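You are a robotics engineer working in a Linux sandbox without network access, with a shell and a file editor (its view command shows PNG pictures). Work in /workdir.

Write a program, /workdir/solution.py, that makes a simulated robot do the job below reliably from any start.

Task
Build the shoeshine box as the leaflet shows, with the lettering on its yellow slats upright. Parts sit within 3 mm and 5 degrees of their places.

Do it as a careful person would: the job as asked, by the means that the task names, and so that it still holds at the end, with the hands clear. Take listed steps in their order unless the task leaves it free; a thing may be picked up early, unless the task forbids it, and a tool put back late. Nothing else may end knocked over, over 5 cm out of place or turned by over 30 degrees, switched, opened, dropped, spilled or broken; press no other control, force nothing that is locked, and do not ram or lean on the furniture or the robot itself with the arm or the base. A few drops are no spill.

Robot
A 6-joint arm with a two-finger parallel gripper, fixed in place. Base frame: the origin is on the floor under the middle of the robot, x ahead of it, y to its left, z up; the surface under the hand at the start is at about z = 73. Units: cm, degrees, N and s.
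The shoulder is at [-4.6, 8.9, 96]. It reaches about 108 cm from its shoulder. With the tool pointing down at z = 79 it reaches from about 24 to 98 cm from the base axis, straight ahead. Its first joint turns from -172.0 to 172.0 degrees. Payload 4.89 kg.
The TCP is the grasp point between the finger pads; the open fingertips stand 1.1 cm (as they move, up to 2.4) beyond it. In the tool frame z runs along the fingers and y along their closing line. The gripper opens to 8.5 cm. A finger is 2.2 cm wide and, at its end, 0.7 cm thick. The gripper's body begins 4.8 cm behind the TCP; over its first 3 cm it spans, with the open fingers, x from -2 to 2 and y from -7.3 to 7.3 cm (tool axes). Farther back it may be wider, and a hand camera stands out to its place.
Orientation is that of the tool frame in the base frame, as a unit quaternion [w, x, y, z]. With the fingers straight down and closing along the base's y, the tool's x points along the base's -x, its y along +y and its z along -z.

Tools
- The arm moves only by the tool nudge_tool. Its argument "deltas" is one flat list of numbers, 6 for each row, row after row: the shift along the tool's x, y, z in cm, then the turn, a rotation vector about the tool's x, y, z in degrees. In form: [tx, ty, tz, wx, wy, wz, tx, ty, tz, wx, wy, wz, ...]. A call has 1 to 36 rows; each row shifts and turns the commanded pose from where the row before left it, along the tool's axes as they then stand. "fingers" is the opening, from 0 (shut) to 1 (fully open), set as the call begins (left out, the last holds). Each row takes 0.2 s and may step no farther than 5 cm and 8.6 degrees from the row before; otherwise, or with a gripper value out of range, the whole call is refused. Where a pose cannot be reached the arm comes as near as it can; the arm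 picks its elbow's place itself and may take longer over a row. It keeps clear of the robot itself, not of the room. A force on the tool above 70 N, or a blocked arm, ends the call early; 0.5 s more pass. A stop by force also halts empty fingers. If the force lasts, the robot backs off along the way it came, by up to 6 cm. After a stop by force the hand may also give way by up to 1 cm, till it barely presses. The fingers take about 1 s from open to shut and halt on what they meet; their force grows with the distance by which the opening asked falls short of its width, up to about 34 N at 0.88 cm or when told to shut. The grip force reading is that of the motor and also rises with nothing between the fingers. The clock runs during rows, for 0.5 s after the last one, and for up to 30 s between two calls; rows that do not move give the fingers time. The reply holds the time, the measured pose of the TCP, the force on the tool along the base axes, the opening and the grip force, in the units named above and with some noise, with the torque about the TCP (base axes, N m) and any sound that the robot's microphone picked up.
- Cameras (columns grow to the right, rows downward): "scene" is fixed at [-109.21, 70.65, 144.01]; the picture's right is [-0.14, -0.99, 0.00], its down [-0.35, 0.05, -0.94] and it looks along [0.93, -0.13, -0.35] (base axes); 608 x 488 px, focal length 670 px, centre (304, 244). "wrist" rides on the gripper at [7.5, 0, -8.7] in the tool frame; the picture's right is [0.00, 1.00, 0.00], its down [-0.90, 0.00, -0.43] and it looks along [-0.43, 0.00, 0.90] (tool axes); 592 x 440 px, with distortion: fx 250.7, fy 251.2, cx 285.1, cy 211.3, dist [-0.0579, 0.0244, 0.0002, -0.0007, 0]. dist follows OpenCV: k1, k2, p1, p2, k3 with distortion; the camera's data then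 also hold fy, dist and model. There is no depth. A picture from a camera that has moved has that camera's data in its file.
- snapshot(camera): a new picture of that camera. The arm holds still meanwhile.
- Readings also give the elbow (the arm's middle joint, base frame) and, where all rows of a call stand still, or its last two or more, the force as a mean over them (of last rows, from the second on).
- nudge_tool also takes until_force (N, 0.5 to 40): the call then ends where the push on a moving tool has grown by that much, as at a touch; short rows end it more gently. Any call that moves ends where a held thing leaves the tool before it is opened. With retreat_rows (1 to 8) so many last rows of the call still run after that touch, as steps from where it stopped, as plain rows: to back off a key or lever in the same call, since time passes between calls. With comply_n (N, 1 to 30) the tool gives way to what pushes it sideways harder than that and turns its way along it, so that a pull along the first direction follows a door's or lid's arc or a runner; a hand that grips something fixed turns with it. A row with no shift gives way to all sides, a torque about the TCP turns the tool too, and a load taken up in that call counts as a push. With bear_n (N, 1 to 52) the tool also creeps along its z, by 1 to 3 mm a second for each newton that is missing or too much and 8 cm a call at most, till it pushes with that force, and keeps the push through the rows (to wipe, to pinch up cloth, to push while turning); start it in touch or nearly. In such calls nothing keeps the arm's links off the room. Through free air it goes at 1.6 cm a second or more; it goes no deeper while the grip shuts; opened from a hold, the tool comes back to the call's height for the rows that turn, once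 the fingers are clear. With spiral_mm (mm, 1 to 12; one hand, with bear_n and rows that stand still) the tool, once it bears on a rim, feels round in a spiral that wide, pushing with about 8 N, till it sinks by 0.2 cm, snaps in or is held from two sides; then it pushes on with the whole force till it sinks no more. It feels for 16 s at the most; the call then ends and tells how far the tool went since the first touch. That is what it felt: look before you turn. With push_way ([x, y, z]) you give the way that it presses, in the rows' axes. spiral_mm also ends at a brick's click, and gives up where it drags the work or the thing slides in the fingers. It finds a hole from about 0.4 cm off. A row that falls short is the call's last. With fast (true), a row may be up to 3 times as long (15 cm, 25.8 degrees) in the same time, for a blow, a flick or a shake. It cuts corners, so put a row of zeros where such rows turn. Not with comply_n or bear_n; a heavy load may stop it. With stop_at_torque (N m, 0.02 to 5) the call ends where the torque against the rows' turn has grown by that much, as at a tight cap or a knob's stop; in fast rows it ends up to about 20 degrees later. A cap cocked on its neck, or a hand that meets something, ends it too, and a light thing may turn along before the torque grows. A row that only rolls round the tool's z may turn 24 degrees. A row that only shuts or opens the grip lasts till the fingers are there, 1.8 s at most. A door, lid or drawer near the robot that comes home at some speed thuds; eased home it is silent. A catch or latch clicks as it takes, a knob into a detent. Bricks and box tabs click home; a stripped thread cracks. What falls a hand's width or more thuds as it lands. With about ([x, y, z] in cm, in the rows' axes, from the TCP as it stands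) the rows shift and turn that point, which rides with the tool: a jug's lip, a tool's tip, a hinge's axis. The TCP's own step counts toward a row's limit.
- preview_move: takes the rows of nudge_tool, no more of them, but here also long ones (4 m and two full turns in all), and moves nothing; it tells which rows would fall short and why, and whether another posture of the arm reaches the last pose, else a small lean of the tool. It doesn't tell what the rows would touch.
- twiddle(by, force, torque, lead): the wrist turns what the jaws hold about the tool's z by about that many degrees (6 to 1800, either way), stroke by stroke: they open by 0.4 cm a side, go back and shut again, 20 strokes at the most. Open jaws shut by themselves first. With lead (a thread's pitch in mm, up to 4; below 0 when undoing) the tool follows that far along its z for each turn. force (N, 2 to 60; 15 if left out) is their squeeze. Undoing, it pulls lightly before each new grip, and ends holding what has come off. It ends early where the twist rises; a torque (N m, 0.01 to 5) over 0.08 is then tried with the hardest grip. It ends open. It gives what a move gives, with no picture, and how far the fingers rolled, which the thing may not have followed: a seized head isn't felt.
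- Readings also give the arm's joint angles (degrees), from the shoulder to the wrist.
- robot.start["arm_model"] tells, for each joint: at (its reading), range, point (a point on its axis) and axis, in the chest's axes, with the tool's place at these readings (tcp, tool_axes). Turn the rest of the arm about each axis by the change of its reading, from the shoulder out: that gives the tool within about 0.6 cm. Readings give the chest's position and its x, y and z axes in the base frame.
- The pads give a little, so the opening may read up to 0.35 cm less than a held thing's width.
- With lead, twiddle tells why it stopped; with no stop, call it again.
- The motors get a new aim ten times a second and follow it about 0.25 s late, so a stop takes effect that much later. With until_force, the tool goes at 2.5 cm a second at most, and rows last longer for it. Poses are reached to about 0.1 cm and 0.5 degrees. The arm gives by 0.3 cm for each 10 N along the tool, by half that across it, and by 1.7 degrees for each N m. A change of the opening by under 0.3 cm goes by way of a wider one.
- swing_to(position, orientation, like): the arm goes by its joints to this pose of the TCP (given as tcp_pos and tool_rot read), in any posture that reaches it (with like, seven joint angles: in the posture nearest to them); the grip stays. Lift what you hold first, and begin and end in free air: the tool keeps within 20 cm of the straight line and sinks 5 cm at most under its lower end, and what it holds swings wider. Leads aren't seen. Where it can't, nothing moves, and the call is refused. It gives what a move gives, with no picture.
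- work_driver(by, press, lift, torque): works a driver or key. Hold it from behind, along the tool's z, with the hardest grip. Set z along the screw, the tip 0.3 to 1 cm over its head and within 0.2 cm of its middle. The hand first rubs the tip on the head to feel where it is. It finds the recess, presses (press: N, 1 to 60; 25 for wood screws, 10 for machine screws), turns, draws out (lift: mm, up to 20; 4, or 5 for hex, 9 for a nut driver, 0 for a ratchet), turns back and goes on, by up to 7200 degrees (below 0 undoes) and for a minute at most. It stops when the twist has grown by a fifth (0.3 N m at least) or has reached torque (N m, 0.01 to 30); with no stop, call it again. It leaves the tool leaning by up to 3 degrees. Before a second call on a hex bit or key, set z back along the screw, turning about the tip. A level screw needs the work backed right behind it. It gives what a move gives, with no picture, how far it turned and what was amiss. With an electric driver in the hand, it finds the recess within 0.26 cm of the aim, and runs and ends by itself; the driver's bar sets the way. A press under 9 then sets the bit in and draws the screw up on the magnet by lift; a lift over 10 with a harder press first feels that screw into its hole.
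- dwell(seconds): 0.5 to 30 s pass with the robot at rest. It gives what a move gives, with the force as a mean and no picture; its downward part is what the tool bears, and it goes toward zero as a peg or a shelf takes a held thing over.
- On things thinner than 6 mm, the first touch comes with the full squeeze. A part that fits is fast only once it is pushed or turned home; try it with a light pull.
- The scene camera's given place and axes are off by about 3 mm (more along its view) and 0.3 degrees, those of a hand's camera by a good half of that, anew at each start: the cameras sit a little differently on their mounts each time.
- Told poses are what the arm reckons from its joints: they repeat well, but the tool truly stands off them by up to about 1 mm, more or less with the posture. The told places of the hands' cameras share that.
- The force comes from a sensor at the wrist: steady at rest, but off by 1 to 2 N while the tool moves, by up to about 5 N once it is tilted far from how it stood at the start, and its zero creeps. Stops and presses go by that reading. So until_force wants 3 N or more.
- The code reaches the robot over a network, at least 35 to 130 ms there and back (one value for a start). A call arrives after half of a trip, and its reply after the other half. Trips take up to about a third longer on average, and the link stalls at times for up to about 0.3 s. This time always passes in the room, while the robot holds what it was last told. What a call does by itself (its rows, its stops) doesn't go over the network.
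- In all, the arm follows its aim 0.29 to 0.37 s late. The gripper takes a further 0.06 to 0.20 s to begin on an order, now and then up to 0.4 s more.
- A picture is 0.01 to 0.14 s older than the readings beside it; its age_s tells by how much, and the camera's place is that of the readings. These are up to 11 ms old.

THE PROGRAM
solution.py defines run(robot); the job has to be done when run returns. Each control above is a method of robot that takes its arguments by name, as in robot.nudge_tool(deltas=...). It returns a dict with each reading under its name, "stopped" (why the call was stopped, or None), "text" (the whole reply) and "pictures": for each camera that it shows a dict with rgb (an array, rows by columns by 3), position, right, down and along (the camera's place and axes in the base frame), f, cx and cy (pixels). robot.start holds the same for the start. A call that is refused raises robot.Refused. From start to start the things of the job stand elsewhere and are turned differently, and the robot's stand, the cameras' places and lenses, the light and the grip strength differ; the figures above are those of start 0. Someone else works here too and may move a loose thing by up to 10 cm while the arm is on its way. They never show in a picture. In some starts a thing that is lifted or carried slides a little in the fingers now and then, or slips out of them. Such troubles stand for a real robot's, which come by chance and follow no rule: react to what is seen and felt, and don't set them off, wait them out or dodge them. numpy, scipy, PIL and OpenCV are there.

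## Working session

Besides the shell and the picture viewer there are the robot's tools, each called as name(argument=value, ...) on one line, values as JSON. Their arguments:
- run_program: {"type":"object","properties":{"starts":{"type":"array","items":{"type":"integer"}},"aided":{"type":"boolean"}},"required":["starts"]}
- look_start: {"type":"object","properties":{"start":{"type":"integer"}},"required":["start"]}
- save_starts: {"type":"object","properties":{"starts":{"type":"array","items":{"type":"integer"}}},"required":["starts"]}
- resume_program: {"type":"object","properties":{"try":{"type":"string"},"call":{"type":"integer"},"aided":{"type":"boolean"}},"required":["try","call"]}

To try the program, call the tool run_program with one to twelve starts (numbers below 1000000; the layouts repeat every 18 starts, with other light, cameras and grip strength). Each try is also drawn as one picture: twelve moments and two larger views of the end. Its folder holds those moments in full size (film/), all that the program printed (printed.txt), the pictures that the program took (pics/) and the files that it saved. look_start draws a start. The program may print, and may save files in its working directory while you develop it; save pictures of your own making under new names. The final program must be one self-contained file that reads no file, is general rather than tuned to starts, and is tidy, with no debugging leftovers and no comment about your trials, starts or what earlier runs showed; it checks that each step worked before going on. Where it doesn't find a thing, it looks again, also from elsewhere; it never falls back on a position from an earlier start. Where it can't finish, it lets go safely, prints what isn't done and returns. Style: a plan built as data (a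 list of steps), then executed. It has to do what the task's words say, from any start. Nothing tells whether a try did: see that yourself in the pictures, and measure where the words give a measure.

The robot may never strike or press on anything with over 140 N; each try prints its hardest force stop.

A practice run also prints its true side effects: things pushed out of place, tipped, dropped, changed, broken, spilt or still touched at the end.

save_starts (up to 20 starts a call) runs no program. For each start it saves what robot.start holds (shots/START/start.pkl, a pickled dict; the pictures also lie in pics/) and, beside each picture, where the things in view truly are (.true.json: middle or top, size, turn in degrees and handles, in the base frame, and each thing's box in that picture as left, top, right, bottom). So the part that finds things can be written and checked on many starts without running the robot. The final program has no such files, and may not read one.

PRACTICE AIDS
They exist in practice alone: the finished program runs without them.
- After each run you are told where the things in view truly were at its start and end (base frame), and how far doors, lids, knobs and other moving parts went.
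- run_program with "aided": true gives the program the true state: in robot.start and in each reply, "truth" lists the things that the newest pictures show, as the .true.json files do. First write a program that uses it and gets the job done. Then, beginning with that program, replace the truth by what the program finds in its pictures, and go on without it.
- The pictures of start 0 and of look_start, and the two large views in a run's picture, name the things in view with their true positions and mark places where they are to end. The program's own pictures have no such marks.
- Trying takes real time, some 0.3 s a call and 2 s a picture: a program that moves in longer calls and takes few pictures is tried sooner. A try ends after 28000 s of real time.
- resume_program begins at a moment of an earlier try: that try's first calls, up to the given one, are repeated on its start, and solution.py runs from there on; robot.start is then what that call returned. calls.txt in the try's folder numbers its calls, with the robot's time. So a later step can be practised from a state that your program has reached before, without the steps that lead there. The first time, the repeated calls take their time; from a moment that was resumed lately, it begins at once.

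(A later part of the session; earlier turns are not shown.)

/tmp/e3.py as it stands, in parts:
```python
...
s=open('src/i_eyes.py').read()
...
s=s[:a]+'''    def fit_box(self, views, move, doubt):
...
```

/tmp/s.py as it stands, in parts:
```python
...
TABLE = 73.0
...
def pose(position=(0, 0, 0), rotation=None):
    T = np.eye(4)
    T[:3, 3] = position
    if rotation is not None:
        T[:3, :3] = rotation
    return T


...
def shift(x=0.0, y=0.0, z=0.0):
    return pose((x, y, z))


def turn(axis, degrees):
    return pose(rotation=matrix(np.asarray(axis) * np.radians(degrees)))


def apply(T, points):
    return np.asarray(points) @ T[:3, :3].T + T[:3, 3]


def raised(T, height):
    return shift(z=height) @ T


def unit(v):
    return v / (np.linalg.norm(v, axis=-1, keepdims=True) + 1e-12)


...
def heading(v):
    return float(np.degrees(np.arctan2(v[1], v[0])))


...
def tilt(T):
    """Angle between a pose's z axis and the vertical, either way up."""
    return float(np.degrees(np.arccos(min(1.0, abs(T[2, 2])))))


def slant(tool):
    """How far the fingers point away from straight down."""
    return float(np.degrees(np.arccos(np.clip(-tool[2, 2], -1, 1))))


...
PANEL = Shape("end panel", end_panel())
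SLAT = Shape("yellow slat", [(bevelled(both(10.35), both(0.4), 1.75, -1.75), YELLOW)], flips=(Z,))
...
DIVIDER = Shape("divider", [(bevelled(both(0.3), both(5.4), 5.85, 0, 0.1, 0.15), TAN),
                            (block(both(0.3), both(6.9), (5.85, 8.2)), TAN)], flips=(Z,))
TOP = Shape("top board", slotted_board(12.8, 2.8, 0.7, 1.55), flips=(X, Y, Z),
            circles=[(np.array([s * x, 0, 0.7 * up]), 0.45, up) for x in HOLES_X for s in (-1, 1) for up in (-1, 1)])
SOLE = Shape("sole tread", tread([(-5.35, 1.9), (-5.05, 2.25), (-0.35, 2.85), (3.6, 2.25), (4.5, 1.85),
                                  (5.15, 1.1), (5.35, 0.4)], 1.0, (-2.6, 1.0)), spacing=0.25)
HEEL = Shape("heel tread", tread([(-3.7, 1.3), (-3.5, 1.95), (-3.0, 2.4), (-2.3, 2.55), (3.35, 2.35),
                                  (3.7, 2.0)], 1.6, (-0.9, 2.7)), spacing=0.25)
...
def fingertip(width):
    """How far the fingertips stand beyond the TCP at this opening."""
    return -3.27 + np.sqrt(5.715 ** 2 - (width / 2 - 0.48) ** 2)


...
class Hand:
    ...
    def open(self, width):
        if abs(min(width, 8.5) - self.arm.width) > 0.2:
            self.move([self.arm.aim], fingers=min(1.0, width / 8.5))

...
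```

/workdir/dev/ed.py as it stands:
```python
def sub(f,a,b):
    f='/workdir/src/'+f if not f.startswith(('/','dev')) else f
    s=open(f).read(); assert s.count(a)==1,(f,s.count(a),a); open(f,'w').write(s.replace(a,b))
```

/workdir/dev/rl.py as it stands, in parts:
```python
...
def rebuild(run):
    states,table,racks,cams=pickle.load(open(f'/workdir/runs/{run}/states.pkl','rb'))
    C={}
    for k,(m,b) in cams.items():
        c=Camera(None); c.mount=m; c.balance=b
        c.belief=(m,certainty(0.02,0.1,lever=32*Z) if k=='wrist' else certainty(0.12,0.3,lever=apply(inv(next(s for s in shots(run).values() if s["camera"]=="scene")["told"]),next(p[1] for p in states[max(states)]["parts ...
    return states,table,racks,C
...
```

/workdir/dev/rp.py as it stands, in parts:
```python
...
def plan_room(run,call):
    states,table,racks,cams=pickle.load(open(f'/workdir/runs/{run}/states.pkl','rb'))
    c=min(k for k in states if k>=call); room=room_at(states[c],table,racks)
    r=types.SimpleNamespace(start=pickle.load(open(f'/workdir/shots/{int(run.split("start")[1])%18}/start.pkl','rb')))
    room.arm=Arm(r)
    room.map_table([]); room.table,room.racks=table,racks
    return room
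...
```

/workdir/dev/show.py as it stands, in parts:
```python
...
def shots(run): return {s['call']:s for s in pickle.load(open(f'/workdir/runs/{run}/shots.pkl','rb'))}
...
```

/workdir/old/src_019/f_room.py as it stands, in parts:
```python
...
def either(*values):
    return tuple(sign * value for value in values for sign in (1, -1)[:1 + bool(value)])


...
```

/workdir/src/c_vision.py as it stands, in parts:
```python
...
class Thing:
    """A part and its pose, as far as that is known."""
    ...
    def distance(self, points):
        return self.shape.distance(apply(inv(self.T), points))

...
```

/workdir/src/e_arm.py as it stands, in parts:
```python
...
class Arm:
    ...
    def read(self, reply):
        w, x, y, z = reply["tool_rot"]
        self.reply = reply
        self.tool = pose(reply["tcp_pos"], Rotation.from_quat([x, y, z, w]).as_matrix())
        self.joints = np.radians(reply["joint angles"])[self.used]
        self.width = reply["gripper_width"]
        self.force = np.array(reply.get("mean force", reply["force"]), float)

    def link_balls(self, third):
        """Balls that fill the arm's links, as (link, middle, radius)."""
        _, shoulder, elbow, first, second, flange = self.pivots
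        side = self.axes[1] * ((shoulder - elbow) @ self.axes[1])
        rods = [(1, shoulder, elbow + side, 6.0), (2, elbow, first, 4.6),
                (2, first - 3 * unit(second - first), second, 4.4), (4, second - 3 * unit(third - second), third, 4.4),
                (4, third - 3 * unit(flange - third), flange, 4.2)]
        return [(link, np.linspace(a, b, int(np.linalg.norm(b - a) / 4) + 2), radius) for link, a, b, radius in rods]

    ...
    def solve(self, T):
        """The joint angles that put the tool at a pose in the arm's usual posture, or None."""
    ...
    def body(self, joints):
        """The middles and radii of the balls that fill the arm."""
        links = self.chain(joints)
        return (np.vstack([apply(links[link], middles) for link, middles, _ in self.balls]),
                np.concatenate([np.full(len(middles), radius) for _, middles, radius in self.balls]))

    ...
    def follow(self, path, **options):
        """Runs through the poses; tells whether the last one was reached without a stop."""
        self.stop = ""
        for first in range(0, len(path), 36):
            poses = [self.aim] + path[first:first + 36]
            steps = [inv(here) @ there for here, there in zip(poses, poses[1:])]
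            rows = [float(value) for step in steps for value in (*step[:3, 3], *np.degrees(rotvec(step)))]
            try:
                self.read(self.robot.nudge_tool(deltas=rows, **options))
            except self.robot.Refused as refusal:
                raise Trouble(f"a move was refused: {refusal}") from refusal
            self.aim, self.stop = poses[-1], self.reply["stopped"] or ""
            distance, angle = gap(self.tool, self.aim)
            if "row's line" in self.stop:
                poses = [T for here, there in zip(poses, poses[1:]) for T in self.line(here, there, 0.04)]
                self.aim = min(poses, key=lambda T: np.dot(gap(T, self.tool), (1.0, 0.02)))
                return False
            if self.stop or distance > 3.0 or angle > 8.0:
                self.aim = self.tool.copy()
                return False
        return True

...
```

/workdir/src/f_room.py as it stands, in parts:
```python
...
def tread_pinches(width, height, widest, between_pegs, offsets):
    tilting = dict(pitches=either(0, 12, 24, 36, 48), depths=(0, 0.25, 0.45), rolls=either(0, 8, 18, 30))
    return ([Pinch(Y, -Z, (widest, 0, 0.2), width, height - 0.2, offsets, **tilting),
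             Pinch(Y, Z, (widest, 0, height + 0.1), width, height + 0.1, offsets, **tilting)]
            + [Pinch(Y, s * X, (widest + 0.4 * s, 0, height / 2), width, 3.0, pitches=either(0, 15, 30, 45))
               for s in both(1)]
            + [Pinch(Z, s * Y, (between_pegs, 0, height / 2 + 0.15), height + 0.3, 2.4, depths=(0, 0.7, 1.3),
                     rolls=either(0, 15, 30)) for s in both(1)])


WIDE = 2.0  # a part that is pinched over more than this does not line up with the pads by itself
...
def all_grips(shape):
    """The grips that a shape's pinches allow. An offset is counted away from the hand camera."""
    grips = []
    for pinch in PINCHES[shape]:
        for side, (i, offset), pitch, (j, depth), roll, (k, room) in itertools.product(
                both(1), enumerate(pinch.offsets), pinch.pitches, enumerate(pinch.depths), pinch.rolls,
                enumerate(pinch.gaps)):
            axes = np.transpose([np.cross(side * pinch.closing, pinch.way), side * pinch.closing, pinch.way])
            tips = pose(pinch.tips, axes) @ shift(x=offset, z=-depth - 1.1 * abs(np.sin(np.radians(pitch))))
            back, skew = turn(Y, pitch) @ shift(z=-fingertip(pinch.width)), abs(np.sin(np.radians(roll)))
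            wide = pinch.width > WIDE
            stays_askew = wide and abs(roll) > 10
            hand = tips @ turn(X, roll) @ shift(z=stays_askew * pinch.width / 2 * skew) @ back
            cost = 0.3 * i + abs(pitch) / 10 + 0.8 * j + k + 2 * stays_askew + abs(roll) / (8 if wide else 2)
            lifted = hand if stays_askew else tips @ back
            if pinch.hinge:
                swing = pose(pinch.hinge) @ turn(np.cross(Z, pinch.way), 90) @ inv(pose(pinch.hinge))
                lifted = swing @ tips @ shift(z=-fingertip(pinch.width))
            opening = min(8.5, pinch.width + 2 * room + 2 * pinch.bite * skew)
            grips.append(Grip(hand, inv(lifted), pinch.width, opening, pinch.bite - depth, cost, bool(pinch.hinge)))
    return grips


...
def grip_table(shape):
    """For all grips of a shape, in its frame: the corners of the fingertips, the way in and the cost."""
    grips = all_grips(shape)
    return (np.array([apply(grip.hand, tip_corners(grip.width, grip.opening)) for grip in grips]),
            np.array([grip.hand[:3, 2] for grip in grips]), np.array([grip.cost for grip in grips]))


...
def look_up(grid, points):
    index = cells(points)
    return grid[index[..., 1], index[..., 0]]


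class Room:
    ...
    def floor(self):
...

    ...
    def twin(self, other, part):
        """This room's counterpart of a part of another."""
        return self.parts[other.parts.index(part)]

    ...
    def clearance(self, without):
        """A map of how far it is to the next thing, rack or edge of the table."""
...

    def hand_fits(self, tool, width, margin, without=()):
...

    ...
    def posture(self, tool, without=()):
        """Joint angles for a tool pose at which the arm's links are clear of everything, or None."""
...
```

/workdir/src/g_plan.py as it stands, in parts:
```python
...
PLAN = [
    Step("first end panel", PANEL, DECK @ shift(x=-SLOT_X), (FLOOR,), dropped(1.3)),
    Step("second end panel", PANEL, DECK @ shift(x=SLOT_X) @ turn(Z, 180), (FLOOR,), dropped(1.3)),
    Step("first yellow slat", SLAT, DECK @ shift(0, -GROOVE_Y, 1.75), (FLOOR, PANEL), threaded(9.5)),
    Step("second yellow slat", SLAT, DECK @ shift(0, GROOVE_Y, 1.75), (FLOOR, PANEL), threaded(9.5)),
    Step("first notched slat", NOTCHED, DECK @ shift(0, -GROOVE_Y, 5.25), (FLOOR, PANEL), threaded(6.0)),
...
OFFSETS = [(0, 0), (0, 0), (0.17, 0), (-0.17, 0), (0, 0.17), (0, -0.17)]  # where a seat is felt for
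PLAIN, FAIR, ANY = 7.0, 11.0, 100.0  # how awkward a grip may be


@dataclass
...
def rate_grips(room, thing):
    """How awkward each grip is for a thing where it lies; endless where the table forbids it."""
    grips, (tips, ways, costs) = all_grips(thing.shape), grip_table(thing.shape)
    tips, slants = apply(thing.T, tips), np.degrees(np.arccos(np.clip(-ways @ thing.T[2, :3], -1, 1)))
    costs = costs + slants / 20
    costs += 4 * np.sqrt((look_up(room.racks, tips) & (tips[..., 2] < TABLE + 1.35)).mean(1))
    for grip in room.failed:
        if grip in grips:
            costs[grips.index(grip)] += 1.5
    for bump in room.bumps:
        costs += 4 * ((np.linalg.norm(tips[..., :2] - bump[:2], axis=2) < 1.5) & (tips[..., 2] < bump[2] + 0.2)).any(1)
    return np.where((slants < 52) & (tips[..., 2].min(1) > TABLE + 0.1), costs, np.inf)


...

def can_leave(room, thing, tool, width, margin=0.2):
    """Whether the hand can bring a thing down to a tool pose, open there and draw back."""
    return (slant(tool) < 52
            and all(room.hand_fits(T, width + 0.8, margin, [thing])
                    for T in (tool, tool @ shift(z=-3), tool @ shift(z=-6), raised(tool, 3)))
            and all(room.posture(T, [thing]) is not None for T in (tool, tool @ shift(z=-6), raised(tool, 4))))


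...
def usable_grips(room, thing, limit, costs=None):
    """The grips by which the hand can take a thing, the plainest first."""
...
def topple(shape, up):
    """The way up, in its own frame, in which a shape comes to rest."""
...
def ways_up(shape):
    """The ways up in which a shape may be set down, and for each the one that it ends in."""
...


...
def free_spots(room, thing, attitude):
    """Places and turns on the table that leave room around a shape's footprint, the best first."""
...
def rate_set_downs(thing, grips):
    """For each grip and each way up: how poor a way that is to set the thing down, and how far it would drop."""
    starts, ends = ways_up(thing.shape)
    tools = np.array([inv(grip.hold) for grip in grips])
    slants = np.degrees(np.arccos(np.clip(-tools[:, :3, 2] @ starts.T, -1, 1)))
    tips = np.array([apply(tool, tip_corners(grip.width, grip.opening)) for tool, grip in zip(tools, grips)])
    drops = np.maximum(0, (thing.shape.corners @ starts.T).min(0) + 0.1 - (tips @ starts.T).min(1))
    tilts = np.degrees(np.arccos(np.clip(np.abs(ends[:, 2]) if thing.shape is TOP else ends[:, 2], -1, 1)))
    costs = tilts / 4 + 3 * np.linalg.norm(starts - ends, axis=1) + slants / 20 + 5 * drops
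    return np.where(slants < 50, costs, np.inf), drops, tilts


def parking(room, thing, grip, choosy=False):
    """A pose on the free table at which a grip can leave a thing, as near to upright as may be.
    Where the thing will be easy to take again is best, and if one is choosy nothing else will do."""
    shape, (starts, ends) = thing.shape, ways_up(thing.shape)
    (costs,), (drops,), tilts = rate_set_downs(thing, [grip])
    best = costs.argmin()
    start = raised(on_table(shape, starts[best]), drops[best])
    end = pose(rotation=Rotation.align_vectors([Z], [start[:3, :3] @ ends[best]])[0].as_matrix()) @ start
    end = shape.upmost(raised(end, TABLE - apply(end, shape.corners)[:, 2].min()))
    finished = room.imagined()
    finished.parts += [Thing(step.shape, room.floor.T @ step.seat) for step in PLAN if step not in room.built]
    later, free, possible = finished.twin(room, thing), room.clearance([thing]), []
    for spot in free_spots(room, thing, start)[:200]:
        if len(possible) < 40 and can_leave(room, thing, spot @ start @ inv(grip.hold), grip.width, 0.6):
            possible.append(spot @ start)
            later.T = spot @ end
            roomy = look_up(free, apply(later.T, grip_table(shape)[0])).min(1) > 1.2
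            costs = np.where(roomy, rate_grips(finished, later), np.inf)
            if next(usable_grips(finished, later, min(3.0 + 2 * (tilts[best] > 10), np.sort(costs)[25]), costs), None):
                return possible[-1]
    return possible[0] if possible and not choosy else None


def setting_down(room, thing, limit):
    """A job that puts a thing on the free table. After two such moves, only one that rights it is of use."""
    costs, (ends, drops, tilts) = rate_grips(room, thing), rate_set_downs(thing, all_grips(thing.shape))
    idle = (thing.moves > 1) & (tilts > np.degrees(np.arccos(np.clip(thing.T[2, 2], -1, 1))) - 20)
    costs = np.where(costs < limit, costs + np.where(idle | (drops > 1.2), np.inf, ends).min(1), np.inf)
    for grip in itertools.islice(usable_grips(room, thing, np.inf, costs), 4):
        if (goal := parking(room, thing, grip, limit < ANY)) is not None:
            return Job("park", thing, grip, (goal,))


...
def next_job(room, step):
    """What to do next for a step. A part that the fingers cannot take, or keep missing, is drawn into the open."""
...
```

```bash
cd /workdir && grep -n "closed" dev/debug.py | cut -c1-250; cat > dev/d1.py <<'EOF'
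import sys; sys.argv=['x','lib']
exec(open('/workdir/dev/rl.py').read())
import re
for run,calls in (('021_start93',(33,543,565,587,613)),('020_start71',(503,530,556))):
    states,table,racks,C=rebuild(run); S=shots(run)
    mv={int(l.split()[0]):l.strip() for l in open(f'/workdir/runs/{run}/moves.txt')}
    for c in calls:
        k=max(k for k in states if k<c); T=[p[1] for p in states[k]['parts'] if p[0]=='sole tread'][0]
        th=Thing(SOLE,T); body=apply(T,SOLE.solids[0]); pegs=[apply(T,s)[:,2].min() for s in SOLE.solids[2:]]
        print(run,c,k,'tilt',round(tilt(T),1),'body low',body[:,2].min().round(2),'pegs',np.round(pegs,2))
        for j in range(k,c+2):
            if j in mv: print('     ',mv[j][:170])
EOF
python dev/d1.py
```

```text
121:_wrap(Hand, "close_on", after=lambda m, r, hand, th, grip: trace("  closed", hand.arm.width, hand.arm.force, (inv(th.T @ grip.hand) @ hand.arm.tool)[:3, 3].round(2)))
021_start93 33 29 tilt 23.8 body low 73.09 pegs [73.11 73.13]
      30 97.2 9 {'until_force': 6.0} [49.66, 77.94, 76.78] [0.3, -0.4, -0.3] [0.03, 0.07, -0.01] 8.23
      31 98.9 5 {'until_force': 4.0} [49.48, 78.02, 75.95] [0.1, -0.6, -0.3] [0.08, 0.02, 0.0] 8.23
      32 100.9 1 {'fingers': 0.0} [49.51, 78.05, 76.18] [-0.59, -1.28, 2.33] [0.12, -0.01, -0.05] 5.56
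      33 102.1 3 {} [49.52, 78.06, 76.18] [-0.66, -1.26, 3.02] [0.16, -0.01, -0.06] 5.56
      34 104.3 8 {} [49.49, 78.08, 81.89] [0.1, -0.3, -1.2] [0.03, 0.04, -0.02] 5.56
021_start93 543 539 tilt 24.2 body low 72.98 pegs [73.05 73.03]
      540 956.8 9 {'until_force': 6.0} [52.94, 72.08, 77.27] [0.8, 0.7, 0.1] [-0.1, 0.01, 0.0] 7.96
      541 958.4 5 {'until_force': 4.0} [53.2, 71.76, 76.43] [0.7, 0.5, 0.0] [-0.06, 0.01, 0.02] 7.96
      542 960.4 1 {'fingers': 0.0} [53.17, 71.82, 76.83] [0.25, 0.36, 3.38] [-0.04, -0.05, -0.02] 5.4
      543 961.6 3 {} [53.17, 71.84, 76.84] [0.02, -0.71, 8.0] [0.04, -0.1, 0.0] 5.4
      544 963.0 8 {} [53.25, 71.68, 78.31] [0.3, -0.1, 0.4] [0.01, -0.03, 0.05] 0.0 stopped in row 4: the held thing left the too
021_start93 565 561 tilt 24.0 body low 73.01 pegs [73.05 73.06]
      562 1013.9 9 {'until_force': 6.0} [53.07, 72.29, 77.2] [0.6, 0.9, 0.3] [-0.11, 0.01, -0.01] 7.92
      563 1015.6 5 {'until_force': 4.0} [53.34, 71.98, 76.4] [0.4, 0.3, 0.2] [-0.03, -0.02, 0.03] 7.92
      564 1017.6 1 {'fingers': 0.0} [53.35, 72.05, 76.85] [0.08, 0.34, 3.9] [0.11, -0.05, 0.05] 5.31
      565 1018.8 3 {} [53.35, 72.05, 76.87] [-0.03, 0.31, 7.74] [0.07, -0.02, 0.0] 5.31
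      566 1020.0 8 {} [53.33, 71.97, 78.22] [-0.9, -3.0, 10.3] [0.04, -0.05, 0.07] 2.16 stopped in row 4: the held thing left the too
021_start93 587 583 tilt 22.7 body low 73.03 pegs [73.03 73.  ]
      584 1059.8 9 {'until_force': 6.0} [55.11, 71.94, 77.03] [-0.7, 0.4, 0.2] [-0.07, -0.13, -0.04] 8.0
      585 1061.4 5 {'until_force': 4.0} [55.24, 72.17, 76.46] [-0.4, 0.2, 0.2] [-0.06, -0.07, -0.03] 8.0
      586 1063.4 1 {'fingers': 0.0} [55.25, 72.22, 76.55] [-0.75, 0.6, 2.09] [-0.06, -0.11, -0.06] 5.56
      587 1064.6 3 {} [55.25, 72.21, 76.55] [-0.88, 1.01, 3.1] [-0.09, -0.11, -0.06] 5.56
      588 1066.8 8 {} [55.23, 72.18, 82.22] [-0.4, 0.3, -0.5] [-0.03, -0.07, -0.03] 5.56
021_start93 613 609 tilt 3.0 body low 74.01 pegs [73.06 73.03]
      610 1121.5 9 {'until_force': 6.0} [55.32, 73.05, 77.31] [0.1, 0.4, 0.1] [-0.07, -0.03, 0.01] 7.69
      611 1123.1 5 {'until_force': 4.0} [55.37, 73.11, 76.37] [-0.1, 0.6, 0.2] [-0.13, -0.05, 0.02] 7.69
      612 1125.1 1 {'fingers': 0.0} [55.36, 73.11, 76.39] [-0.26, 0.37, 0.14] [-0.08, -0.1, 0.02] 5.71
      613 1126.3 3 {} [55.36, 73.11, 76.39] [-0.3, 0.36, 0.16] [-0.09, -0.1, 0.02] 5.71
      614 1128.5 8 {} [55.34, 73.14, 82.45] [-0.4, 0.2, -0.9] [-0.03, -0.1, 0.0] 5.71
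020_start71 503 499 tilt 20.1 body low 73.15 pegs [73.42 73.04]
      500 849.2 9 {'until_force': 6.0} [21.18, 69.54, 77.26] [0.0, -0.6, 1.1] [0.09, -0.01, 0.05] 7.92
      501 850.9 5 {'until_force': 4.0} [21.22, 69.73, 76.4] [0.3, -0.1, 0.9] [0.03, 0.06, 0.04] 7.92
      502 853.1 1 {'fingers': 0.0} [21.23, 69.72, 76.55] [-1.02, -0.46, 3.89] [-0.04, 0.13, 0.09] 5.61
      503 854.4 3 {} [21.24, 69.71, 76.55] [-1.83, -0.43, 5.03] [0.0, 0.08, 0.11] 5.61
      504 856.8 8 {} [21.27, 69.75, 82.38] [-0.2, -0.3, -0.4] [0.06, -0.05, 0.02] 5.61
020_start71 530 526 tilt 22.3 body low 73.13 pegs [73.07 73.1 ]
      527 900.5 9 {'until_force': 6.0} [18.88, 69.71, 77.12] [-0.1, -0.8, 1.0] [0.11, -0.02, 0.05] 7.92
      528 902.2 5 {'until_force': 4.0} [19.1, 69.83, 76.17] [-0.5, -0.4, 1.1] [0.06, -0.07, 0.05] 7.92
      529 903.9 1 {'fingers': 0.0} [19.09, 69.83, 76.2] [-0.28, -0.39, 1.16] [0.1, -0.06, 0.06] 5.78
      530 905.2 3 {} [19.09, 69.83, 76.2] [-0.31, -0.33, 1.23] [0.06, -0.05, 0.05] 5.78
      531 907.5 8 {} [19.07, 69.81, 82.24] [-0.5, -0.3, -0.5] [0.06, -0.08, 0.03] 5.78
020_start71 556 552 tilt 22.1 body low 73.12 pegs [73.06 73.08]
      553 949.7 9 {'until_force': 6.0} [18.12, 69.28, 77.09] [-0.6, -0.1, 0.9] [0.02, -0.07, 0.03] 7.92
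      554 951.5 5 {'until_force': 4.0} [18.22, 69.45, 76.12] [-0.6, -0.6, 0.8] [0.09, -0.08, 0.05] 7.92
      555 953.6 1 {'fingers': 0.0} [18.22, 69.44, 76.16] [-0.4, -0.48, 0.88] [0.14, -0.09, 0.05] 5.78
      556 955.0 3 {} [18.22, 69.44, 76.16] [-0.43, -0.45, 0.91] [0.04, -0.06, 0.04] 5.78
      557 957.3 8 {} [18.21, 69.42, 82.18] [-0.4, -0.5, -1.0] [0.09, -0.09, 0.02] 5.78
```

```bash
cd /workdir && grep -rh "leant" runs/*/log.txt | cut -c1-120 | sort | uniq -c | head; python - <<'EOF'
exec(open('dev/ed.py').read())
sub('e_arm.py','''        rods = [(1, shoulder, elbow + side, 6.0), (2, elbow, first, 4.6),
                (2, first - 3 * unit(second - first), second, 4.4), (4, second - 3 * unit(third - second), third, 4.4),
''','''        rods = [(1, shoulder, elbow + side, 6.0), (2, elbow, first, 6.6),
                (2, first - 3 * unit(second - first), second, 5.4), (4, second - 3 * unit(third - second), third, 4.4),
''')
sub('e_arm.py','''            self.aim, self.stop = poses[-1], self.reply["stopped"] or ""
''','''            self.aim, self.stop = poses[-1], self.reply["stopped"] or "leant on" * ("leant on" in self.reply["text"])
''')
sub('f_room.py','depths=(0, 0.25, 0.45), rolls=either(0, 8, 18, 30))','depths=(0, 0.15, 0.3, 0.45), rolls=either(0, 8, 18, 30))')
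sub('f_room.py','''            tips = pose(pinch.tips, axes) @ shift(x=offset, z=-depth - 1.1 * abs(np.sin(np.radians(pitch))))
            back, skew = turn(Y, pitch) @ shift(z=-fingertip(pinch.width)), abs(np.sin(np.radians(roll)))
            wide = pinch.width > WIDE
            stays_askew = wide and abs(roll) > 10
            hand = tips @ turn(X, roll) @ shift(z=stays_askew * pinch.width / 2 * skew) @ back
''','''            wide, corner = pinch.width > WIDE, 1.1 * np.sin(np.radians(pitch))
            tips = pose(pinch.tips, axes) @ shift(offset + corner * (wide and not pinch.hinge), 0, -depth - abs(corner))
            back, skew = turn(Y, pitch) @ shift(z=-fingertip(pinch.width)), abs(np.sin(np.radians(roll)))
            stays_askew = wide and abs(roll) > 10
            hand = tips @ turn(X, roll) @ shift(z=wide * pinch.width / 2 * skew) @ back
''')
EOF
sed -n '/^def topple/,/^def on_table/p' src/g_plan.py; cat > dev/c1.py <<'EOF'
exec(open('/workdir/dev/lib.py').read())
for sh in (SOLE,HEEL,DIVIDER,TOP,SLAT,PANEL):
    for ax in (X,Y):
        print(sh.name,ax,[(d,int(round(np.degrees(np.arccos(np.clip(topple(sh,turn(ax,d)[:3,2])[2],-1,1)))))) for d in range(0,360,10)])
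EOF
python dev/c1.py
```

```text
      1 [585] STOP {'the forearm leant on something, up to 9 N': ''}  [55.24, 72.17, 76.46] [-0.4, 0.2, 0.2]
      1 [586] STOP {'the forearm leant on something, up to 13 N': ''}  [55.25, 72.22, 76.55] [-0.9, 1.0, 3.1]
      1 [587] STOP {'the forearm leant on something, up to 6 N': ''}  [55.25, 72.21, 76.55] [-1.0, 1.1, 3.3]
      1 [588] STOP {'the forearm leant on something, up to 6 N': ''}  [55.23, 72.18, 82.22] [-0.4, 0.3, -0.5]
def topple(shape, up):
    """The way up, in its own frame, in which a shape comes to rest."""
    centre = np.average([solid.mean(0) for solid in shape.solids], 0, [hull.volume for hull in shape.hulls])
    nudges = 0.02 * unit(block(either(0, 1), either(0, 1), either(0, 1)))
    while True:
        trials = unit(up + nudges)
        heights = ((centre - shape.corners) @ trials.T).max(0)
        if heights.min() > heights[0] - 1e-4:
            return up
        up = trials[heights.argmin()]


@functools.cache
def ways_up(shape):
    """The ways up in which a shape may be set down, and for each the one that it ends in."""
    starts = [turn(axis, degrees)[:3, 2] for axis in (X, Y) for degrees in range(0, 360, 10)]
    ends = [topple(shape, up) for up in starts]
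    return np.array(starts + ends), np.array(ends + ends)


def on_table(shape, up):
sole tread [1. 0. 0.] [(0, 0), (10, 25), (20, 25), (30, 25), (40, 25), (50, 25), (60, 25), (70, 25), (80, 90), (90, 90), (100, 180), (110, 180), (120, 180), (130, 180), (140, 180), (150, 180), (160, 180), (170, 180), (180, 180), (190, 180), (200, 180), (210, 180), (220, 180), (230, 180), (240, 180), (250, 180), (260, 180), (270, 90), (280, 90), (290, 25), (300, 25), (310, 25), (320, 25), (330, 25), (340, 25), (350, 25)]
sole tread [0. 1. 0.] [(0, 0), (10, 0), (20, 0), (30, 1), (40, 0), (50, 0), (60, 0), (70, 0), (80, 0), (90, 90), (100, 180), (110, 180), (120, 180), (130, 180), (140, 180), (150, 180), (160, 180), (170, 180), (180, 180), (190, 180), (200, 180), (210, 180), (220, 180), (230, 180), (240, 180), (250, 180), (260, 180), (270, 90), (280, 15), (290, 15), (300, 15), (310, 15), (320, 15), (330, 15), (340, 15), (350, 15)]
heel tread [1. 0. 0.] [(0, 0), (10, 26), (20, 26), (30, 26), (40, 26), (50, 26), (60, 25), (70, 90), (80, 90), (90, 90), (100, 90), (110, 180), (120, 180), (130, 180), (140, 180), (150, 180), (160, 180), (170, 180), (180, 180), (190, 180), (200, 180), (210, 180), (220, 180), (230, 180), (240, 180), (250, 180), (260, 90), (270, 90), (280, 90), (290, 90), (300, 25), (310, 26), (320, 26), (330, 26), (340, 26), (350, 26)]
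heel tread [0. 1. 0.] [(0, 0), (10, 24), (20, 23), (30, 23), (40, 23), (50, 24), (60, 24), (70, 23), (80, 90), (90, 90), (100, 90), (110, 180), (120, 180), (130, 180), (140, 180), (150, 180), (160, 180), (170, 180), (180, 180), (190, 180), (200, 180), (210, 180), (220, 180), (230, 180), (240, 180), (250, 180), (260, 180), (270, 90), (280, 90), (290, 0), (300, 0), (310, 0), (320, 0), (330, 0), (340, 0), (350, 0)]
divider [1. 0. 0.] [(0, 0), (10, 0), (20, 0), (30, 0), (40, 0), (50, 0), (60, 75), (70, 75), (80, 75), (90, 75), (100, 75), (110, 75), (120, 75), (130, 180), (140, 180), (150, 180), (160, 180), (170, 180), (180, 180), (190, 180), (200, 180), (210, 180), (220, 180), (230, 180), (240, 75), (250, 75), (260, 75), (270, 75), (280, 75), (290, 75), (300, 75), (310, 0), (320, 0), (330, 0), (340, 0), (350, 0)]
divider [0. 1. 0.] [(0, 0), (10, 90), (20, 90), (30, 90), (40, 90), (50, 90), (60, 90), (70, 90), (80, 90), (90, 90), (100, 90), (110, 90), (120, 90), (130, 90), (140, 90), (150, 90), (160, 90), (170, 90), (180, 180), (190, 90), (200, 90), (210, 90), (220, 90), (230, 90), (240, 90), (250, 90), (260, 90), (270, 90), (280, 90), (290, 90), (300, 90), (310, 90), (320, 90), (330, 90), (340, 90), (350, 90)]
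top board [1. 0. 0.] [(0, 0), (10, 0), (20, 0), (30, 0), (40, 0), (50, 0), (60, 0), (70, 0), (80, 90), (90, 90), (100, 90), (110, 180), (120, 180), (130, 180), (140, 180), (150, 180), (160, 180), (170, 180), (180, 180), (190, 180), (200, 180), (210, 180), (220, 180), (230, 180), (240, 180), (250, 180), (260, 90), (270, 90), (280, 90), (290, 0), (300, 0), (310, 0), (320, 0), (330, 0), (340, 0), (350, 0)]
top board [0. 1. 0.] [(0, 0), (10, 0), (20, 0), (30, 0), (40, 0), (50, 0), (60, 0), (70, 0), (80, 0), (90, 90), (100, 180), (110, 180), (120, 180), (130, 180), (140, 180), (150, 180), (160, 180), (170, 180), (180, 180), (190, 180), (200, 180), (210, 180), (220, 180), (230, 180), (240, 180), (250, 180), (260, 180), (270, 90), (280, 0), (290, 0), (300, 0), (310, 0), (320, 0), (330, 0), (340, 0), (350, 0)]
yellow slat [1. 0. 0.] [(0, 0), (10, 0), (20, 90), (30, 90), (40, 90), (50, 90), (60, 90), (70, 90), (80, 90), (90, 90), (100, 90), (110, 90), (120, 90), (130, 90), (140, 90), (150, 90), (160, 90), (170, 180), (180, 180), (190, 180), (200, 90), (210, 90), (220, 90), (230, 90), (240, 90), (250, 90), (260, 90), (270, 90), (280, 90), (290, 90), (300, 90), (310, 90), (320, 90), (330, 90), (340, 90), (350, 0)]
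yellow slat [0. 1. 0.] [(0, 0), (10, 0), (20, 0), (30, 0), (40, 0), (50, 0), (60, 0), (70, 0), (80, 0), (90, 90), (100, 90), (110, 180), (120, 180), (130, 180), (140, 180), (150, 180), (160, 180), (170, 180), (180, 180), (190, 180), (200, 180), (210, 180), (220, 180), (230, 180), (240, 180), (250, 180), (260, 90), (270, 90), (280, 0), (290, 0), (300, 0), (310, 0), (320, 0), (330, 0), (340, 0), (350, 0)]
end panel [1. 0. 0.] [(0, 0), (10, 0), (20, 0), (30, 0), (40, 0), (50, 90), (60, 90), (70, 90), (80, 90), (90, 90), (100, 128), (110, 128), (120, 127), (130, 127), (140, 127), (150, 127), (160, 128), (170, 127), (180, 180), (190, 127), (200, 128), (210, 127), (220, 127), (230, 127), (240, 127), (250, 128), (260, 128), (270, 90), (280, 90), (290, 90), (300, 90), (310, 90), (320, 0), (330, 0), (340, 0), (350, 0)]
end panel [0. 1. 0.] [(0, 0), (10, 90), (20, 90), (30, 90), (40, 90), (50, 90), (60, 90), (70, 90), (80, 90), (90, 90), (100, 90), (110, 90), (120, 90), (130, 90), (140, 90), (150, 90), (160, 90), (170, 90), (180, 180), (190, 90), (200, 90), (210, 91), (220, 90), (230, 90), (240, 90), (250, 90), (260, 90), (270, 90), (280, 90), (290, 90), (300, 91), (310, 90), (320, 90), (330, 90), (340, 90), (350, 90)]
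```

```bash
cd /workdir && python - <<'EOF'
exec(open('dev/ed.py').read())
sub('g_plan.py','''def can_leave(room, thing, tool, width, margin=0.2):
    """Whether the hand can bring a thing down to a tool pose, open there and draw back."""
    return (slant(tool) < 52
''','''def can_leave(room, thing, tool, width, margin=0.2, most_slant=SLANT):
    """Whether the hand can bring a thing down to a tool pose, open there and draw back."""
    return (slant(tool) < most_slant
''')
sub('g_plan.py','''PLAIN, FAIR, ANY = 7.0, 11.0, 100.0  # how awkward a grip may be
''','''PLAIN, FAIR, ANY = 7.0, 11.0, 100.0  # how awkward a grip may be
SLANT, TIPPING_SLANT = 52.0, 76.0  # how far the fingers may point from straight down, also to tip a part over
''')
sub('g_plan.py','np.where((slants < 52) & (tips','np.where((slants < SLANT) & (tips')
sub('g_plan.py','''    """The ways up in which a shape may be set down, and for each the one that it ends in."""
    starts = [turn(axis, degrees)[:3, 2] for axis in (X, Y) for degrees in range(0, 360, 10)]
    ends = [topple(shape, up) for up in starts]
    return np.array(starts + ends), np.array(ends + ends)
''','''    """The ways up in which a shape may be set down, and for each the one that it is sure to end in."""
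    pairs = []
    for axis, degrees in itertools.product((X, Y), range(0, 360, 10)):
        end, *others = (topple(shape, turn(axis, degrees + error)[:3, 2]) for error in either(0, 15))
        pairs += [(end, end)] + [(turn(axis, degrees)[:3, 2], end)] * all(other @ end > 0.6 for other in others)
    return np.swapaxes(pairs, 0, 1)
''')
sub('g_plan.py','''slants / 20 + 5 * drops
    return np.where(slants < 50, costs, np.inf), drops, tilts''','''slants / 30 + 5 * drops
    return np.where(slants < TIPPING_SLANT, costs, np.inf), drops, tilts''')
sub('g_plan.py','''    later, free, possible = finished.twin(room, thing), room.clearance([thing]), []
    for spot in free_spots(room, thing, start)[:200]:
        if len(possible) < 40 and can_leave(room, thing, spot @ start @ inv(grip.hold), grip.width, 0.6):
            possible.append(spot @ start)
            later.T = spot @ end
            roomy = look_up(free, apply(later.T, grip_table(shape)[0])).min(1) > 1.2
            costs = np.where(roomy, rate_grips(finished, later), np.inf)
            if next(usable_grips(finished, later, min(3.0 + 2 * (tilts[best] > 10), np.sort(costs)[25]), costs), None):
                return possible[-1]
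''','''    later, free, possible = finished.twin(room, thing), room.clearance([thing]), []
    useful = tilts[best] < 100 or np.isfinite(rate_set_downs(thing, all_grips(shape))[0][:, tilts < 60]).any(1)
    easy = 3.0 + 2 * (tilts[best] > 10) + 4 * (tilts[best] > 100)
    for spot in free_spots(room, thing, start)[:200]:
        if len(possible) < 40 and can_leave(room, thing, spot @ start @ inv(grip.hold), grip.width, 0.6, TIPPING_SLANT):
            possible.append(spot @ start)
            later.T = spot @ end
            roomy = look_up(free, apply(later.T, grip_table(shape)[0])).min(1) > 1.2
            costs = np.where(roomy & useful, rate_grips(finished, later), np.inf)
            if any(usable_grips(finished, later, min(easy, np.sort(costs)[25]), costs)):
                return possible[-1]
''')
sub('g_plan.py','''After two such moves, only one that rights it is of use."""''','''After a few such moves, only one that rights it is of use."""''')
sub('g_plan.py','''    idle = (thing.moves > 1) & (tilts''','''    idle = (thing.moves > (1 if limit < ANY else 4)) & (tilts''')
EOF
grep -n "idle" src/g_plan.py; for c in 512 536 571 678; do N=0 python dev/rp.py 021_start91 $((c+1)) 11 2>&1 | tail -2; done
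```

```text
288:    idle = (thing.moves > (1 if limit < ANY else 4)) & (tilts > np.degrees(np.arccos(np.clip(thing.T[2, 2], -1, 1))) - 20)
289:    costs = np.where(costs < limit, costs + np.where(idle | (drops > 1.2), np.inf, ends).min(1), np.inf)
sole tread [26.585 79.052 75.22 ] [ 0.043 -0.419 -0.907] lift True finite 386
park sole tread (2.6, 5.7, 0.8, 16.96894633363811) [26.585 79.052 75.22 ]  1
sole tread [42.069 63.013 74.271] [-0.001  0.    -1.   ] lift True finite 216
park sole tread (4.0, 5.7, 0.8, 23.971132949094933) [42.069 63.013 74.271]  1
sole tread [35.811 65.883 74.993] [ 0.145  0.068 -0.987] lift True finite 468
park sole tread (2.4, 5.7, 1.1, 32.549297954525116) [35.811 65.883 74.993]  1
    raise Trouble("no part can be taken to its seat")
x.Trouble: no part can be taken to its seat
```

```bash
cd /workdir && cat > dev/c2.py <<'EOF'
import sys; sys.argv=['x','lib']
exec(open('/workdir/dev/rp.py').read())
for call in (513,537,572,679):
    room=plan_room('021_start91',call); th=[p for p in room.parts if p.shape is SOLE][0]; th.lost=False
    print(call,'moves',th.moves,th.middle,'box',room.floor.middle)
    t=time.time()
    try:
        job=next_job(room,PLAN[11]); g=job.grip
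        if job.action=='park':
            goal=job.given[0]; up=goal[2,:3]
            print('  grip',g.cost,'pick slant',round(slant(th.T@g.hand)),'goal up',up,'end',topple(SOLE,up),'slant',round(slant(goal@inv(g.hold))),apply(goal,SOLE.middle),round(time.time()-t))
        else: print(job.action)
    except Trouble as e: print(e)
EOF
python dev/c2.py
```

```text
513 moves 0 [26.585 79.052 75.22 ] box [35.475 47.354 73.784]
  grip 2.6 pick slant 17 goal up [-0.    -0.002 -1.   ] end [-0.    -0.002 -1.   ] slant 0 [43.5   64.5   74.205] 1
537 moves 1 [42.069 63.013 74.271] box [35.475 47.354 73.784]
  grip 4.0 pick slant 24 goal up [-1.  0. -0.] end [-1.  0. -0.] slant 66 [43.5  61.5  78.35] 0
572 moves 2 [35.811 65.883 74.993] box [35.462 47.379 73.792]
  grip 2.4 pick slant 33 goal up [-1.  0. -0.] end [-1.  0. -0.] slant 66 [37.5  64.5  78.35] 0
679 moves 7 [44.31  62.195 74.225] box [35.465 47.373 73.776]
  grip 2.4 pick slant 25 goal up [-1.  0. -0.] end [-1.  0. -0.] slant 66 [34.5  31.5  78.35] 0
```

```bash
cd /workdir && cat > dev/c3.py <<'EOF'
import sys; sys.argv=['x','lib']
exec(open('/workdir/dev/rp.py').read())
st,en=ways_up(SOLE); print(len(st)); print([(int(round(heading(s[[2,0]]))),int(np.degrees(np.arccos(e[2])))) for s,e in zip(st,en) if abs(s[1])<0.01 and np.linalg.norm(s-e)>0.05])
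for call in (537,679):
    room=plan_room('021_start91',call); th=[p for p in room.parts if p.shape is SOLE][0]; th.lost=False
    G=all_grips(SOLE); c=rate_grips(room,th); ends,drops,tilts=rate_set_downs(th,G); tot=c+np.where(drops>1.2,np.inf,ends).min(1)
    for i in np.argsort(tot)[:14]:
        g=G[i]; tool=th.T@g.hand
        print(f'{tot[i]:.1f} {c[i]:.1f} o{g.opening:.1f} b{g.bite:.2f} slant {slant(tool):.0f}','fits',[int(room.hand_fits(tool@shift(z=-b),g.opening,0.15)) for b in (0,1.5,3,5,8)],'ik',[int(room.arm.solve(T) is not None) for T in (tool,tool@shift(z=-5),raised(tool,3.5))],'post',[int(room.posture(T) is not None) for T in (tool,tool@shift(z=-5),raised(tool,3.5))],tool[:3,2],tool[2,0].round(2))
EOF
python dev/c3.py
```

```text
125
[(10, 0), (20, 0), (30, 0), (40, 0), (50, 0), (60, 0), (110, 179), (120, 179), (130, 179), (140, 179), (150, 179), (160, 179), (170, 179), (-170, 179), (-160, 179), (-150, 179), (-140, 179), (-130, 179), (-120, 179), (-60, 15), (-50, 14), (-40, 15), (-30, 14), (-20, 15), (-10, 15)]
12.7 7.2 o7.7 b1.10 slant 48 fits [1, 1, 1, 1, 1] ik [1, 1, 1] post [0, 1, 1] [ 0.625 -0.403 -0.669] -0.74
12.7 7.2 o7.7 b1.10 slant 48 fits [1, 1, 1, 1, 1] ik [1, 1, 1] post [0, 1, 1] [ 0.625 -0.403 -0.669] 0.74
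13.5 8.0 o7.7 b0.95 slant 48 fits [1, 1, 1, 1, 1] ik [1, 1, 1] post [0, 1, 1] [ 0.625 -0.403 -0.669] 0.74
13.5 8.0 o7.7 b0.95 slant 48 fits [1, 1, 1, 1, 1] ik [1, 1, 1] post [0, 1, 1] [ 0.625 -0.403 -0.669] -0.74
13.7 8.2 o6.9 b1.10 slant 48 fits [1, 1, 1, 1, 1] ik [1, 1, 1] post [0, 1, 1] [ 0.625 -0.403 -0.669] 0.74
13.7 8.2 o6.9 b1.10 slant 48 fits [1, 1, 1, 1, 1] ik [1, 1, 1] post [0, 1, 1] [ 0.625 -0.403 -0.669] -0.74
14.3 8.8 o7.7 b0.80 slant 48 fits [1, 1, 1, 1, 1] ik [1, 1, 1] post [0, 1, 1] [ 0.625 -0.403 -0.669] 0.74
14.3 8.8 o7.7 b0.80 slant 48 fits [1, 1, 1, 1, 1] ik [1, 1, 1] post [0, 1, 1] [ 0.625 -0.403 -0.669] -0.74
14.5 9.0 o6.9 b0.95 slant 48 fits [1, 1, 1, 1, 1] ik [1, 1, 1] post [0, 1, 1] [ 0.625 -0.403 -0.669] -0.74
14.5 9.0 o6.9 b0.95 slant 48 fits [1, 1, 1, 1, 1] ik [1, 1, 1] post [0, 1, 1] [ 0.625 -0.403 -0.669] 0.74
14.7 9.2 o6.4 b1.10 slant 48 fits [1, 1, 1, 1, 1] ik [1, 1, 1] post [0, 1, 1] [ 0.625 -0.403 -0.669] -0.74
14.7 9.2 o6.4 b1.10 slant 48 fits [1, 1, 1, 1, 1] ik [1, 1, 1] post [0, 1, 1] [ 0.625 -0.403 -0.669] 0.74
15.1 9.6 o7.7 b0.65 slant 48 fits [1, 1, 1, 1, 1] ik [1, 1, 1] post [0, 1, 1] [ 0.625 -0.403 -0.669] -0.74
15.1 9.6 o7.7 b0.65 slant 48 fits [1, 1, 1, 1, 1] ik [1, 1, 1] post [0, 1, 1] [ 0.625 -0.403 -0.669] 0.74
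12.6 7.2 o7.7 b1.10 slant 47 fits [1, 1, 1, 1, 1] ik [1, 1, 1] post [0, 0, 0] [ 0.705 -0.21  -0.677] -0.74
12.6 7.2 o7.7 b1.10 slant 47 fits [1, 1, 1, 1, 1] ik [1, 1, 1] post [0, 0, 0] [ 0.705 -0.21  -0.677] 0.74
13.4 8.0 o7.7 b0.95 slant 47 fits [1, 1, 1, 1, 1] ik [1, 1, 1] post [0, 0, 0] [ 0.705 -0.21  -0.677] 0.74
13.4 8.0 o7.7 b0.95 slant 47 fits [1, 1, 1, 1, 1] ik [1, 1, 1] post [0, 0, 0] [ 0.705 -0.21  -0.677] -0.74
13.6 8.2 o6.9 b1.10 slant 47 fits [1, 1, 1, 1, 1] ik [1, 1, 1] post [0, 0, 0] [ 0.705 -0.21  -0.677] 0.74
13.6 8.2 o6.9 b1.10 slant 47 fits [1, 1, 1, 1, 1] ik [1, 1, 1] post [0, 0, 0] [ 0.705 -0.21  -0.677] -0.74
14.2 8.8 o7.7 b0.80 slant 47 fits [1, 1, 1, 1, 1] ik [1, 1, 1] post [0, 0, 0] [ 0.705 -0.21  -0.677] 0.74
14.2 8.8 o7.7 b0.80 slant 47 fits [1, 1, 1, 1, 1] ik [1, 1, 1] post [0, 0, 0] [ 0.705 -0.21  -0.677] -0.74
14.4 9.0 o6.9 b0.95 slant 47 fits [1, 1, 1, 1, 1] ik [1, 1, 1] post [0, 0, 0] [ 0.705 -0.21  -0.677] -0.74
14.4 9.0 o6.9 b0.95 slant 47 fits [1, 1, 1, 1, 1] ik [1, 1, 1] post [0, 0, 0] [ 0.705 -0.21  -0.677] 0.74
14.6 9.2 o6.4 b1.10 slant 47 fits [1, 1, 1, 1, 1] ik [1, 1, 1] post [0, 0, 0] [ 0.705 -0.21  -0.677] -0.74
14.6 9.2 o6.4 b1.10 slant 47 fits [1, 1, 1, 1, 1] ik [1, 1, 1] post [0, 0, 0] [ 0.705 -0.21  -0.677] 0.74
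15.0 9.6 o7.7 b0.65 slant 47 fits [1, 1, 1, 1, 1] ik [1, 1, 1] post [0, 0, 0] [ 0.705 -0.21  -0.677] -0.74
15.0 9.6 o7.7 b0.65 slant 47 fits [1, 1, 1, 1, 1] ik [1, 1, 1] post [0, 0, 0] [ 0.705 -0.21  -0.677] 0.74
```

```bash
cd /workdir && cat >> dev/c3.py <<'EOF'
    i=np.argsort(tot)[0]; tool=th.T@G[i].hand; m,r=room.arm.body(room.arm.solve(tool))
    rod=np.concatenate([np.full(len(mm),k) for k,(_,mm,_) in enumerate(room.arm.balls)])
    print('table',[(k,(m[rod==k,2].min()-TABLE).round(1)) for k in range(5)])
    for t in room.things:
        d=t.distance(m)
        if (d-r).min()<2: print(t.shape.name,[(k,d[rod==k].min().round(1)) for k in range(5)])
room=plan_room('021_start93',583); th=[p for p in room.parts if p.shape is SOLE][0]
S=shots('021_start93'); tool=S[583]['tool']@shift(z=5); print(tool[:3,3])
j=room.arm.solve(tool); print(np.degrees(j)); m,r=room.arm.body(j)
print('table',[(k,(m[rod==k,2].min()-TABLE).round(1)) for k in range(5)])
for t in room.things:
    d=t.distance(m)
    if (d-r).min()<4: print(t.shape.name,[(k,d[rod==k].min().round(1)) for k in range(5)], m[d.argmin()], t.middle)
print(m[rod==1]); print(m[rod==2]); print(room.arm.pivots, room.arm.axes)
EOF
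python dev/c3.py | grep -v fits; grep -n "^58[3-8]" runs/021_start93/calls.txt | cut -c1-300
```

```text
125
[(10, 0), (20, 0), (30, 0), (40, 0), (50, 0), (60, 0), (110, 179), (120, 179), (130, 179), (140, 179), (150, 179), (160, 179), (170, 179), (-170, 179), (-160, 179), (-150, 179), (-140, 179), (-130, 179), (-120, 179), (-60, 15), (-50, 14), (-40, 15), (-30, 14), (-20, 15), (-10, 15)]
table [(0, np.float64(23.0)), (1, np.float64(19.9)), (2, np.float64(19.9)), (3, np.float64(18.6)), (4, np.float64(11.9))]
end panel [(0, np.float32(29.2)), (1, np.float32(8.3)), (2, np.float32(9.1)), (3, np.float32(9.1)), (4, np.float32(13.0))]
top board [(0, np.float32(23.4)), (1, np.float32(6.0)), (2, np.float32(7.0)), (3, np.float32(7.5)), (4, np.float32(17.6))]
heel tread [(0, np.float32(28.0)), (1, np.float32(8.5)), (2, np.float32(8.6)), (3, np.float32(20.3)), (4, np.float32(20.4))]
table [(0, np.float64(23.0)), (1, np.float64(16.6)), (2, np.float64(16.6)), (3, np.float64(15.9)), (4, np.float64(12.0))]
end panel [(0, np.float32(30.0)), (1, np.float32(6.6)), (2, np.float32(3.5)), (3, np.float32(4.6)), (4, np.float32(9.7))]
divider [(0, np.float32(26.4)), (1, np.float32(6.8)), (2, np.float32(6.8)), (3, np.float32(8.4)), (4, np.float32(10.2))]
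divider [(0, np.float32(30.0)), (1, np.float32(7.8)), (2, np.float32(6.8)), (3, np.float32(17.6)), (4, np.float32(10.3))]
divider [(0, np.float32(26.4)), (1, np.float32(6.8)), (2, np.float32(6.8)), (3, np.float32(12.6)), (4, np.float32(10.2))]
top board [(0, np.float32(24.1)), (1, np.float32(2.0)), (2, np.float32(1.3)), (3, np.float32(3.4)), (4, np.float32(14.3))]
notched slat [(0, np.float32(33.2)), (1, np.float32(8.0)), (2, np.float32(8.0)), (3, np.float32(8.5)), (4, np.float32(10.6))]
heel tread [(0, np.float32(28.8)), (1, np.float32(6.3)), (2, np.float32(3.8)), (3, np.float32(18.4)), (4, np.float32(16.8))]
[55.213 72.141 76.171]
[ 44.989  60.097  60.294 133.334  83.271  61.17 ]
table [(0, np.float64(23.0)), (1, np.float64(24.4)), (2, np.float64(24.4)), (3, np.float64(23.7)), (4, np.float64(16.9))]
end panel [(0, np.float32(32.5)), (1, np.float32(8.0)), (2, np.float32(8.0)), (3, np.float32(10.5)), (4, np.float32(13.6))] [52.06  53.878 97.359] [56.095 50.052 81.308]
top board [(0, np.float32(22.0)), (1, np.float32(7.9)), (2, np.float32(7.9)), (3, np.float32(7.2)), (4, np.float32(13.0))] [44.443 57.36  96.687] [45.52  50.759 88.76 ]
heel tread [(0, np.float32(28.0)), (1, np.float32(6.0)), (2, np.float32(6.0)), (3, np.float32(6.4)), (4, np.float32(12.9))] [49.285 56.653 97.36 ] [52.205 50.302 89.858]
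[[ 31.576  26.541 117.185]
 [ 33.967  28.932 115.202]
 [ 36.358  31.323 113.22 ]
 [ 38.749  33.713 111.237]
 [ 41.14   36.104 109.255]
 [ 43.531  38.495 107.272]
 [ 45.923  40.886 105.29 ]
 [ 48.314  43.277 103.307]
 [ 50.705  45.668 101.324]
 [ 53.096  48.058  99.342]
 [ 55.487  50.449  97.359]]
[[57.608 48.328 97.359]
 [54.834 51.103 97.359]
 [52.06  53.878 97.359]
 [49.285 56.653 97.36 ]
 [46.511 59.427 97.36 ]]
[[  6.01   0.    96.  ]
 [  5.6   13.79  96.  ]
 [  6.06   0.7  138.5 ]
 [ 44.45   1.85 130.67]
 [ 44.07  14.54 130.67]
 [ 54.05  14.86 120.66]] [[ 0.     0.     1.   ]
 [-0.03   1.     0.   ]
 [-0.03   1.     0.   ]
 [ 0.03  -1.     0.   ]
 [-1.    -0.03   0.001]
 [-0.001  0.002 -1.   ]]
583:583 1057.3 s snapshot
584:584 1059.8 s nudge_tool
585:585 1061.4 s nudge_tool
586:586 1063.4 s nudge_tool
587:587 1064.6 s nudge_tool
588:588 1066.8 s nudge_tool
```

```bash
cd /workdir && python - <<'EOF'
exec(open('dev/ed.py').read())
sub('e_arm.py','''        rods = [(1, shoulder, elbow + side, 6.0), (2, elbow, first, 6.6),
                (2, first - 3 * unit(second - first), second, 5.4), (4, second - 3 * unit(third - second), third, 4.4),
                (4, third - 3 * unit(flange - third), flange, 4.2)]
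''','''        rods = [(1, shoulder, elbow + side, 6.0), (2, elbow, first, 4.8), (2, first, second, 4.6),
                (2, first - 3 * self.axes[3], first + 3 * self.axes[3], 6.3),
                (4, second - 3 * unit(third - second), third, 4.4), (4, third - 3 * unit(flange - third), flange, 4.2)]
''')
sub('g_plan.py','''    idle = (thing.moves > (1 if limit < ANY else 4)) & (tilts > np.degrees(np.arccos(np.clip(thing.T[2, 2], -1, 1))) - 20)
''','''    tilt_now = np.degrees(np.arccos(np.clip(thing.T[2, 2], -1, 1)))
    idle = (thing.moves > (1 if limit < ANY else 4)) & (tilts > tilt_now - 20)
''')
sub('g_plan.py','for error in either(0, 15))','for error in either(0, 13))')
EOF
python dev/c2.py; python dev/c3.py | head -2
```

```text
513 moves 0 [26.585 79.052 75.22 ] box [35.475 47.354 73.784]
  grip 2.6 pick slant 17 goal up [-0.    -0.002 -1.   ] end [-0.    -0.002 -1.   ] slant 0 [42.    66.    74.205] 1
537 moves 1 [42.069 63.013 74.271] box [35.475 47.354 73.784]
  grip 2.4 pick slant 24 goal up [-1.  0. -0.] end [-1.  0. -0.] slant 66 [42.   63.   78.35] 0
572 moves 2 [35.811 65.883 74.993] box [35.462 47.379 73.792]
  grip 2.4 pick slant 33 goal up [-1.  0. -0.] end [-1.  0. -0.] slant 66 [37.5  64.5  78.35] 1
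679 moves 7 [44.31  62.195 74.225] box [35.465 47.373 73.776]
  grip 2.4 pick slant 25 goal up [-1.  0. -0.] end [-1.  0. -0.] slant 66 [34.5  31.5  78.35] 1
127
[(10, 0), (20, 0), (30, 0), (40, 0), (50, 0), (60, 0), (70, 0), (110, 179), (120, 179), (130, 179), (140, 179), (150, 179), (160, 179), (170, 179), (-170, 179), (-160, 179), (-150, 179), (-140, 179), (-130, 179), (-120, 179), (-110, 179), (-60, 15), (-50, 14), (-40, 15), (-30, 14), (-20, 15), (-10, 15)]
```

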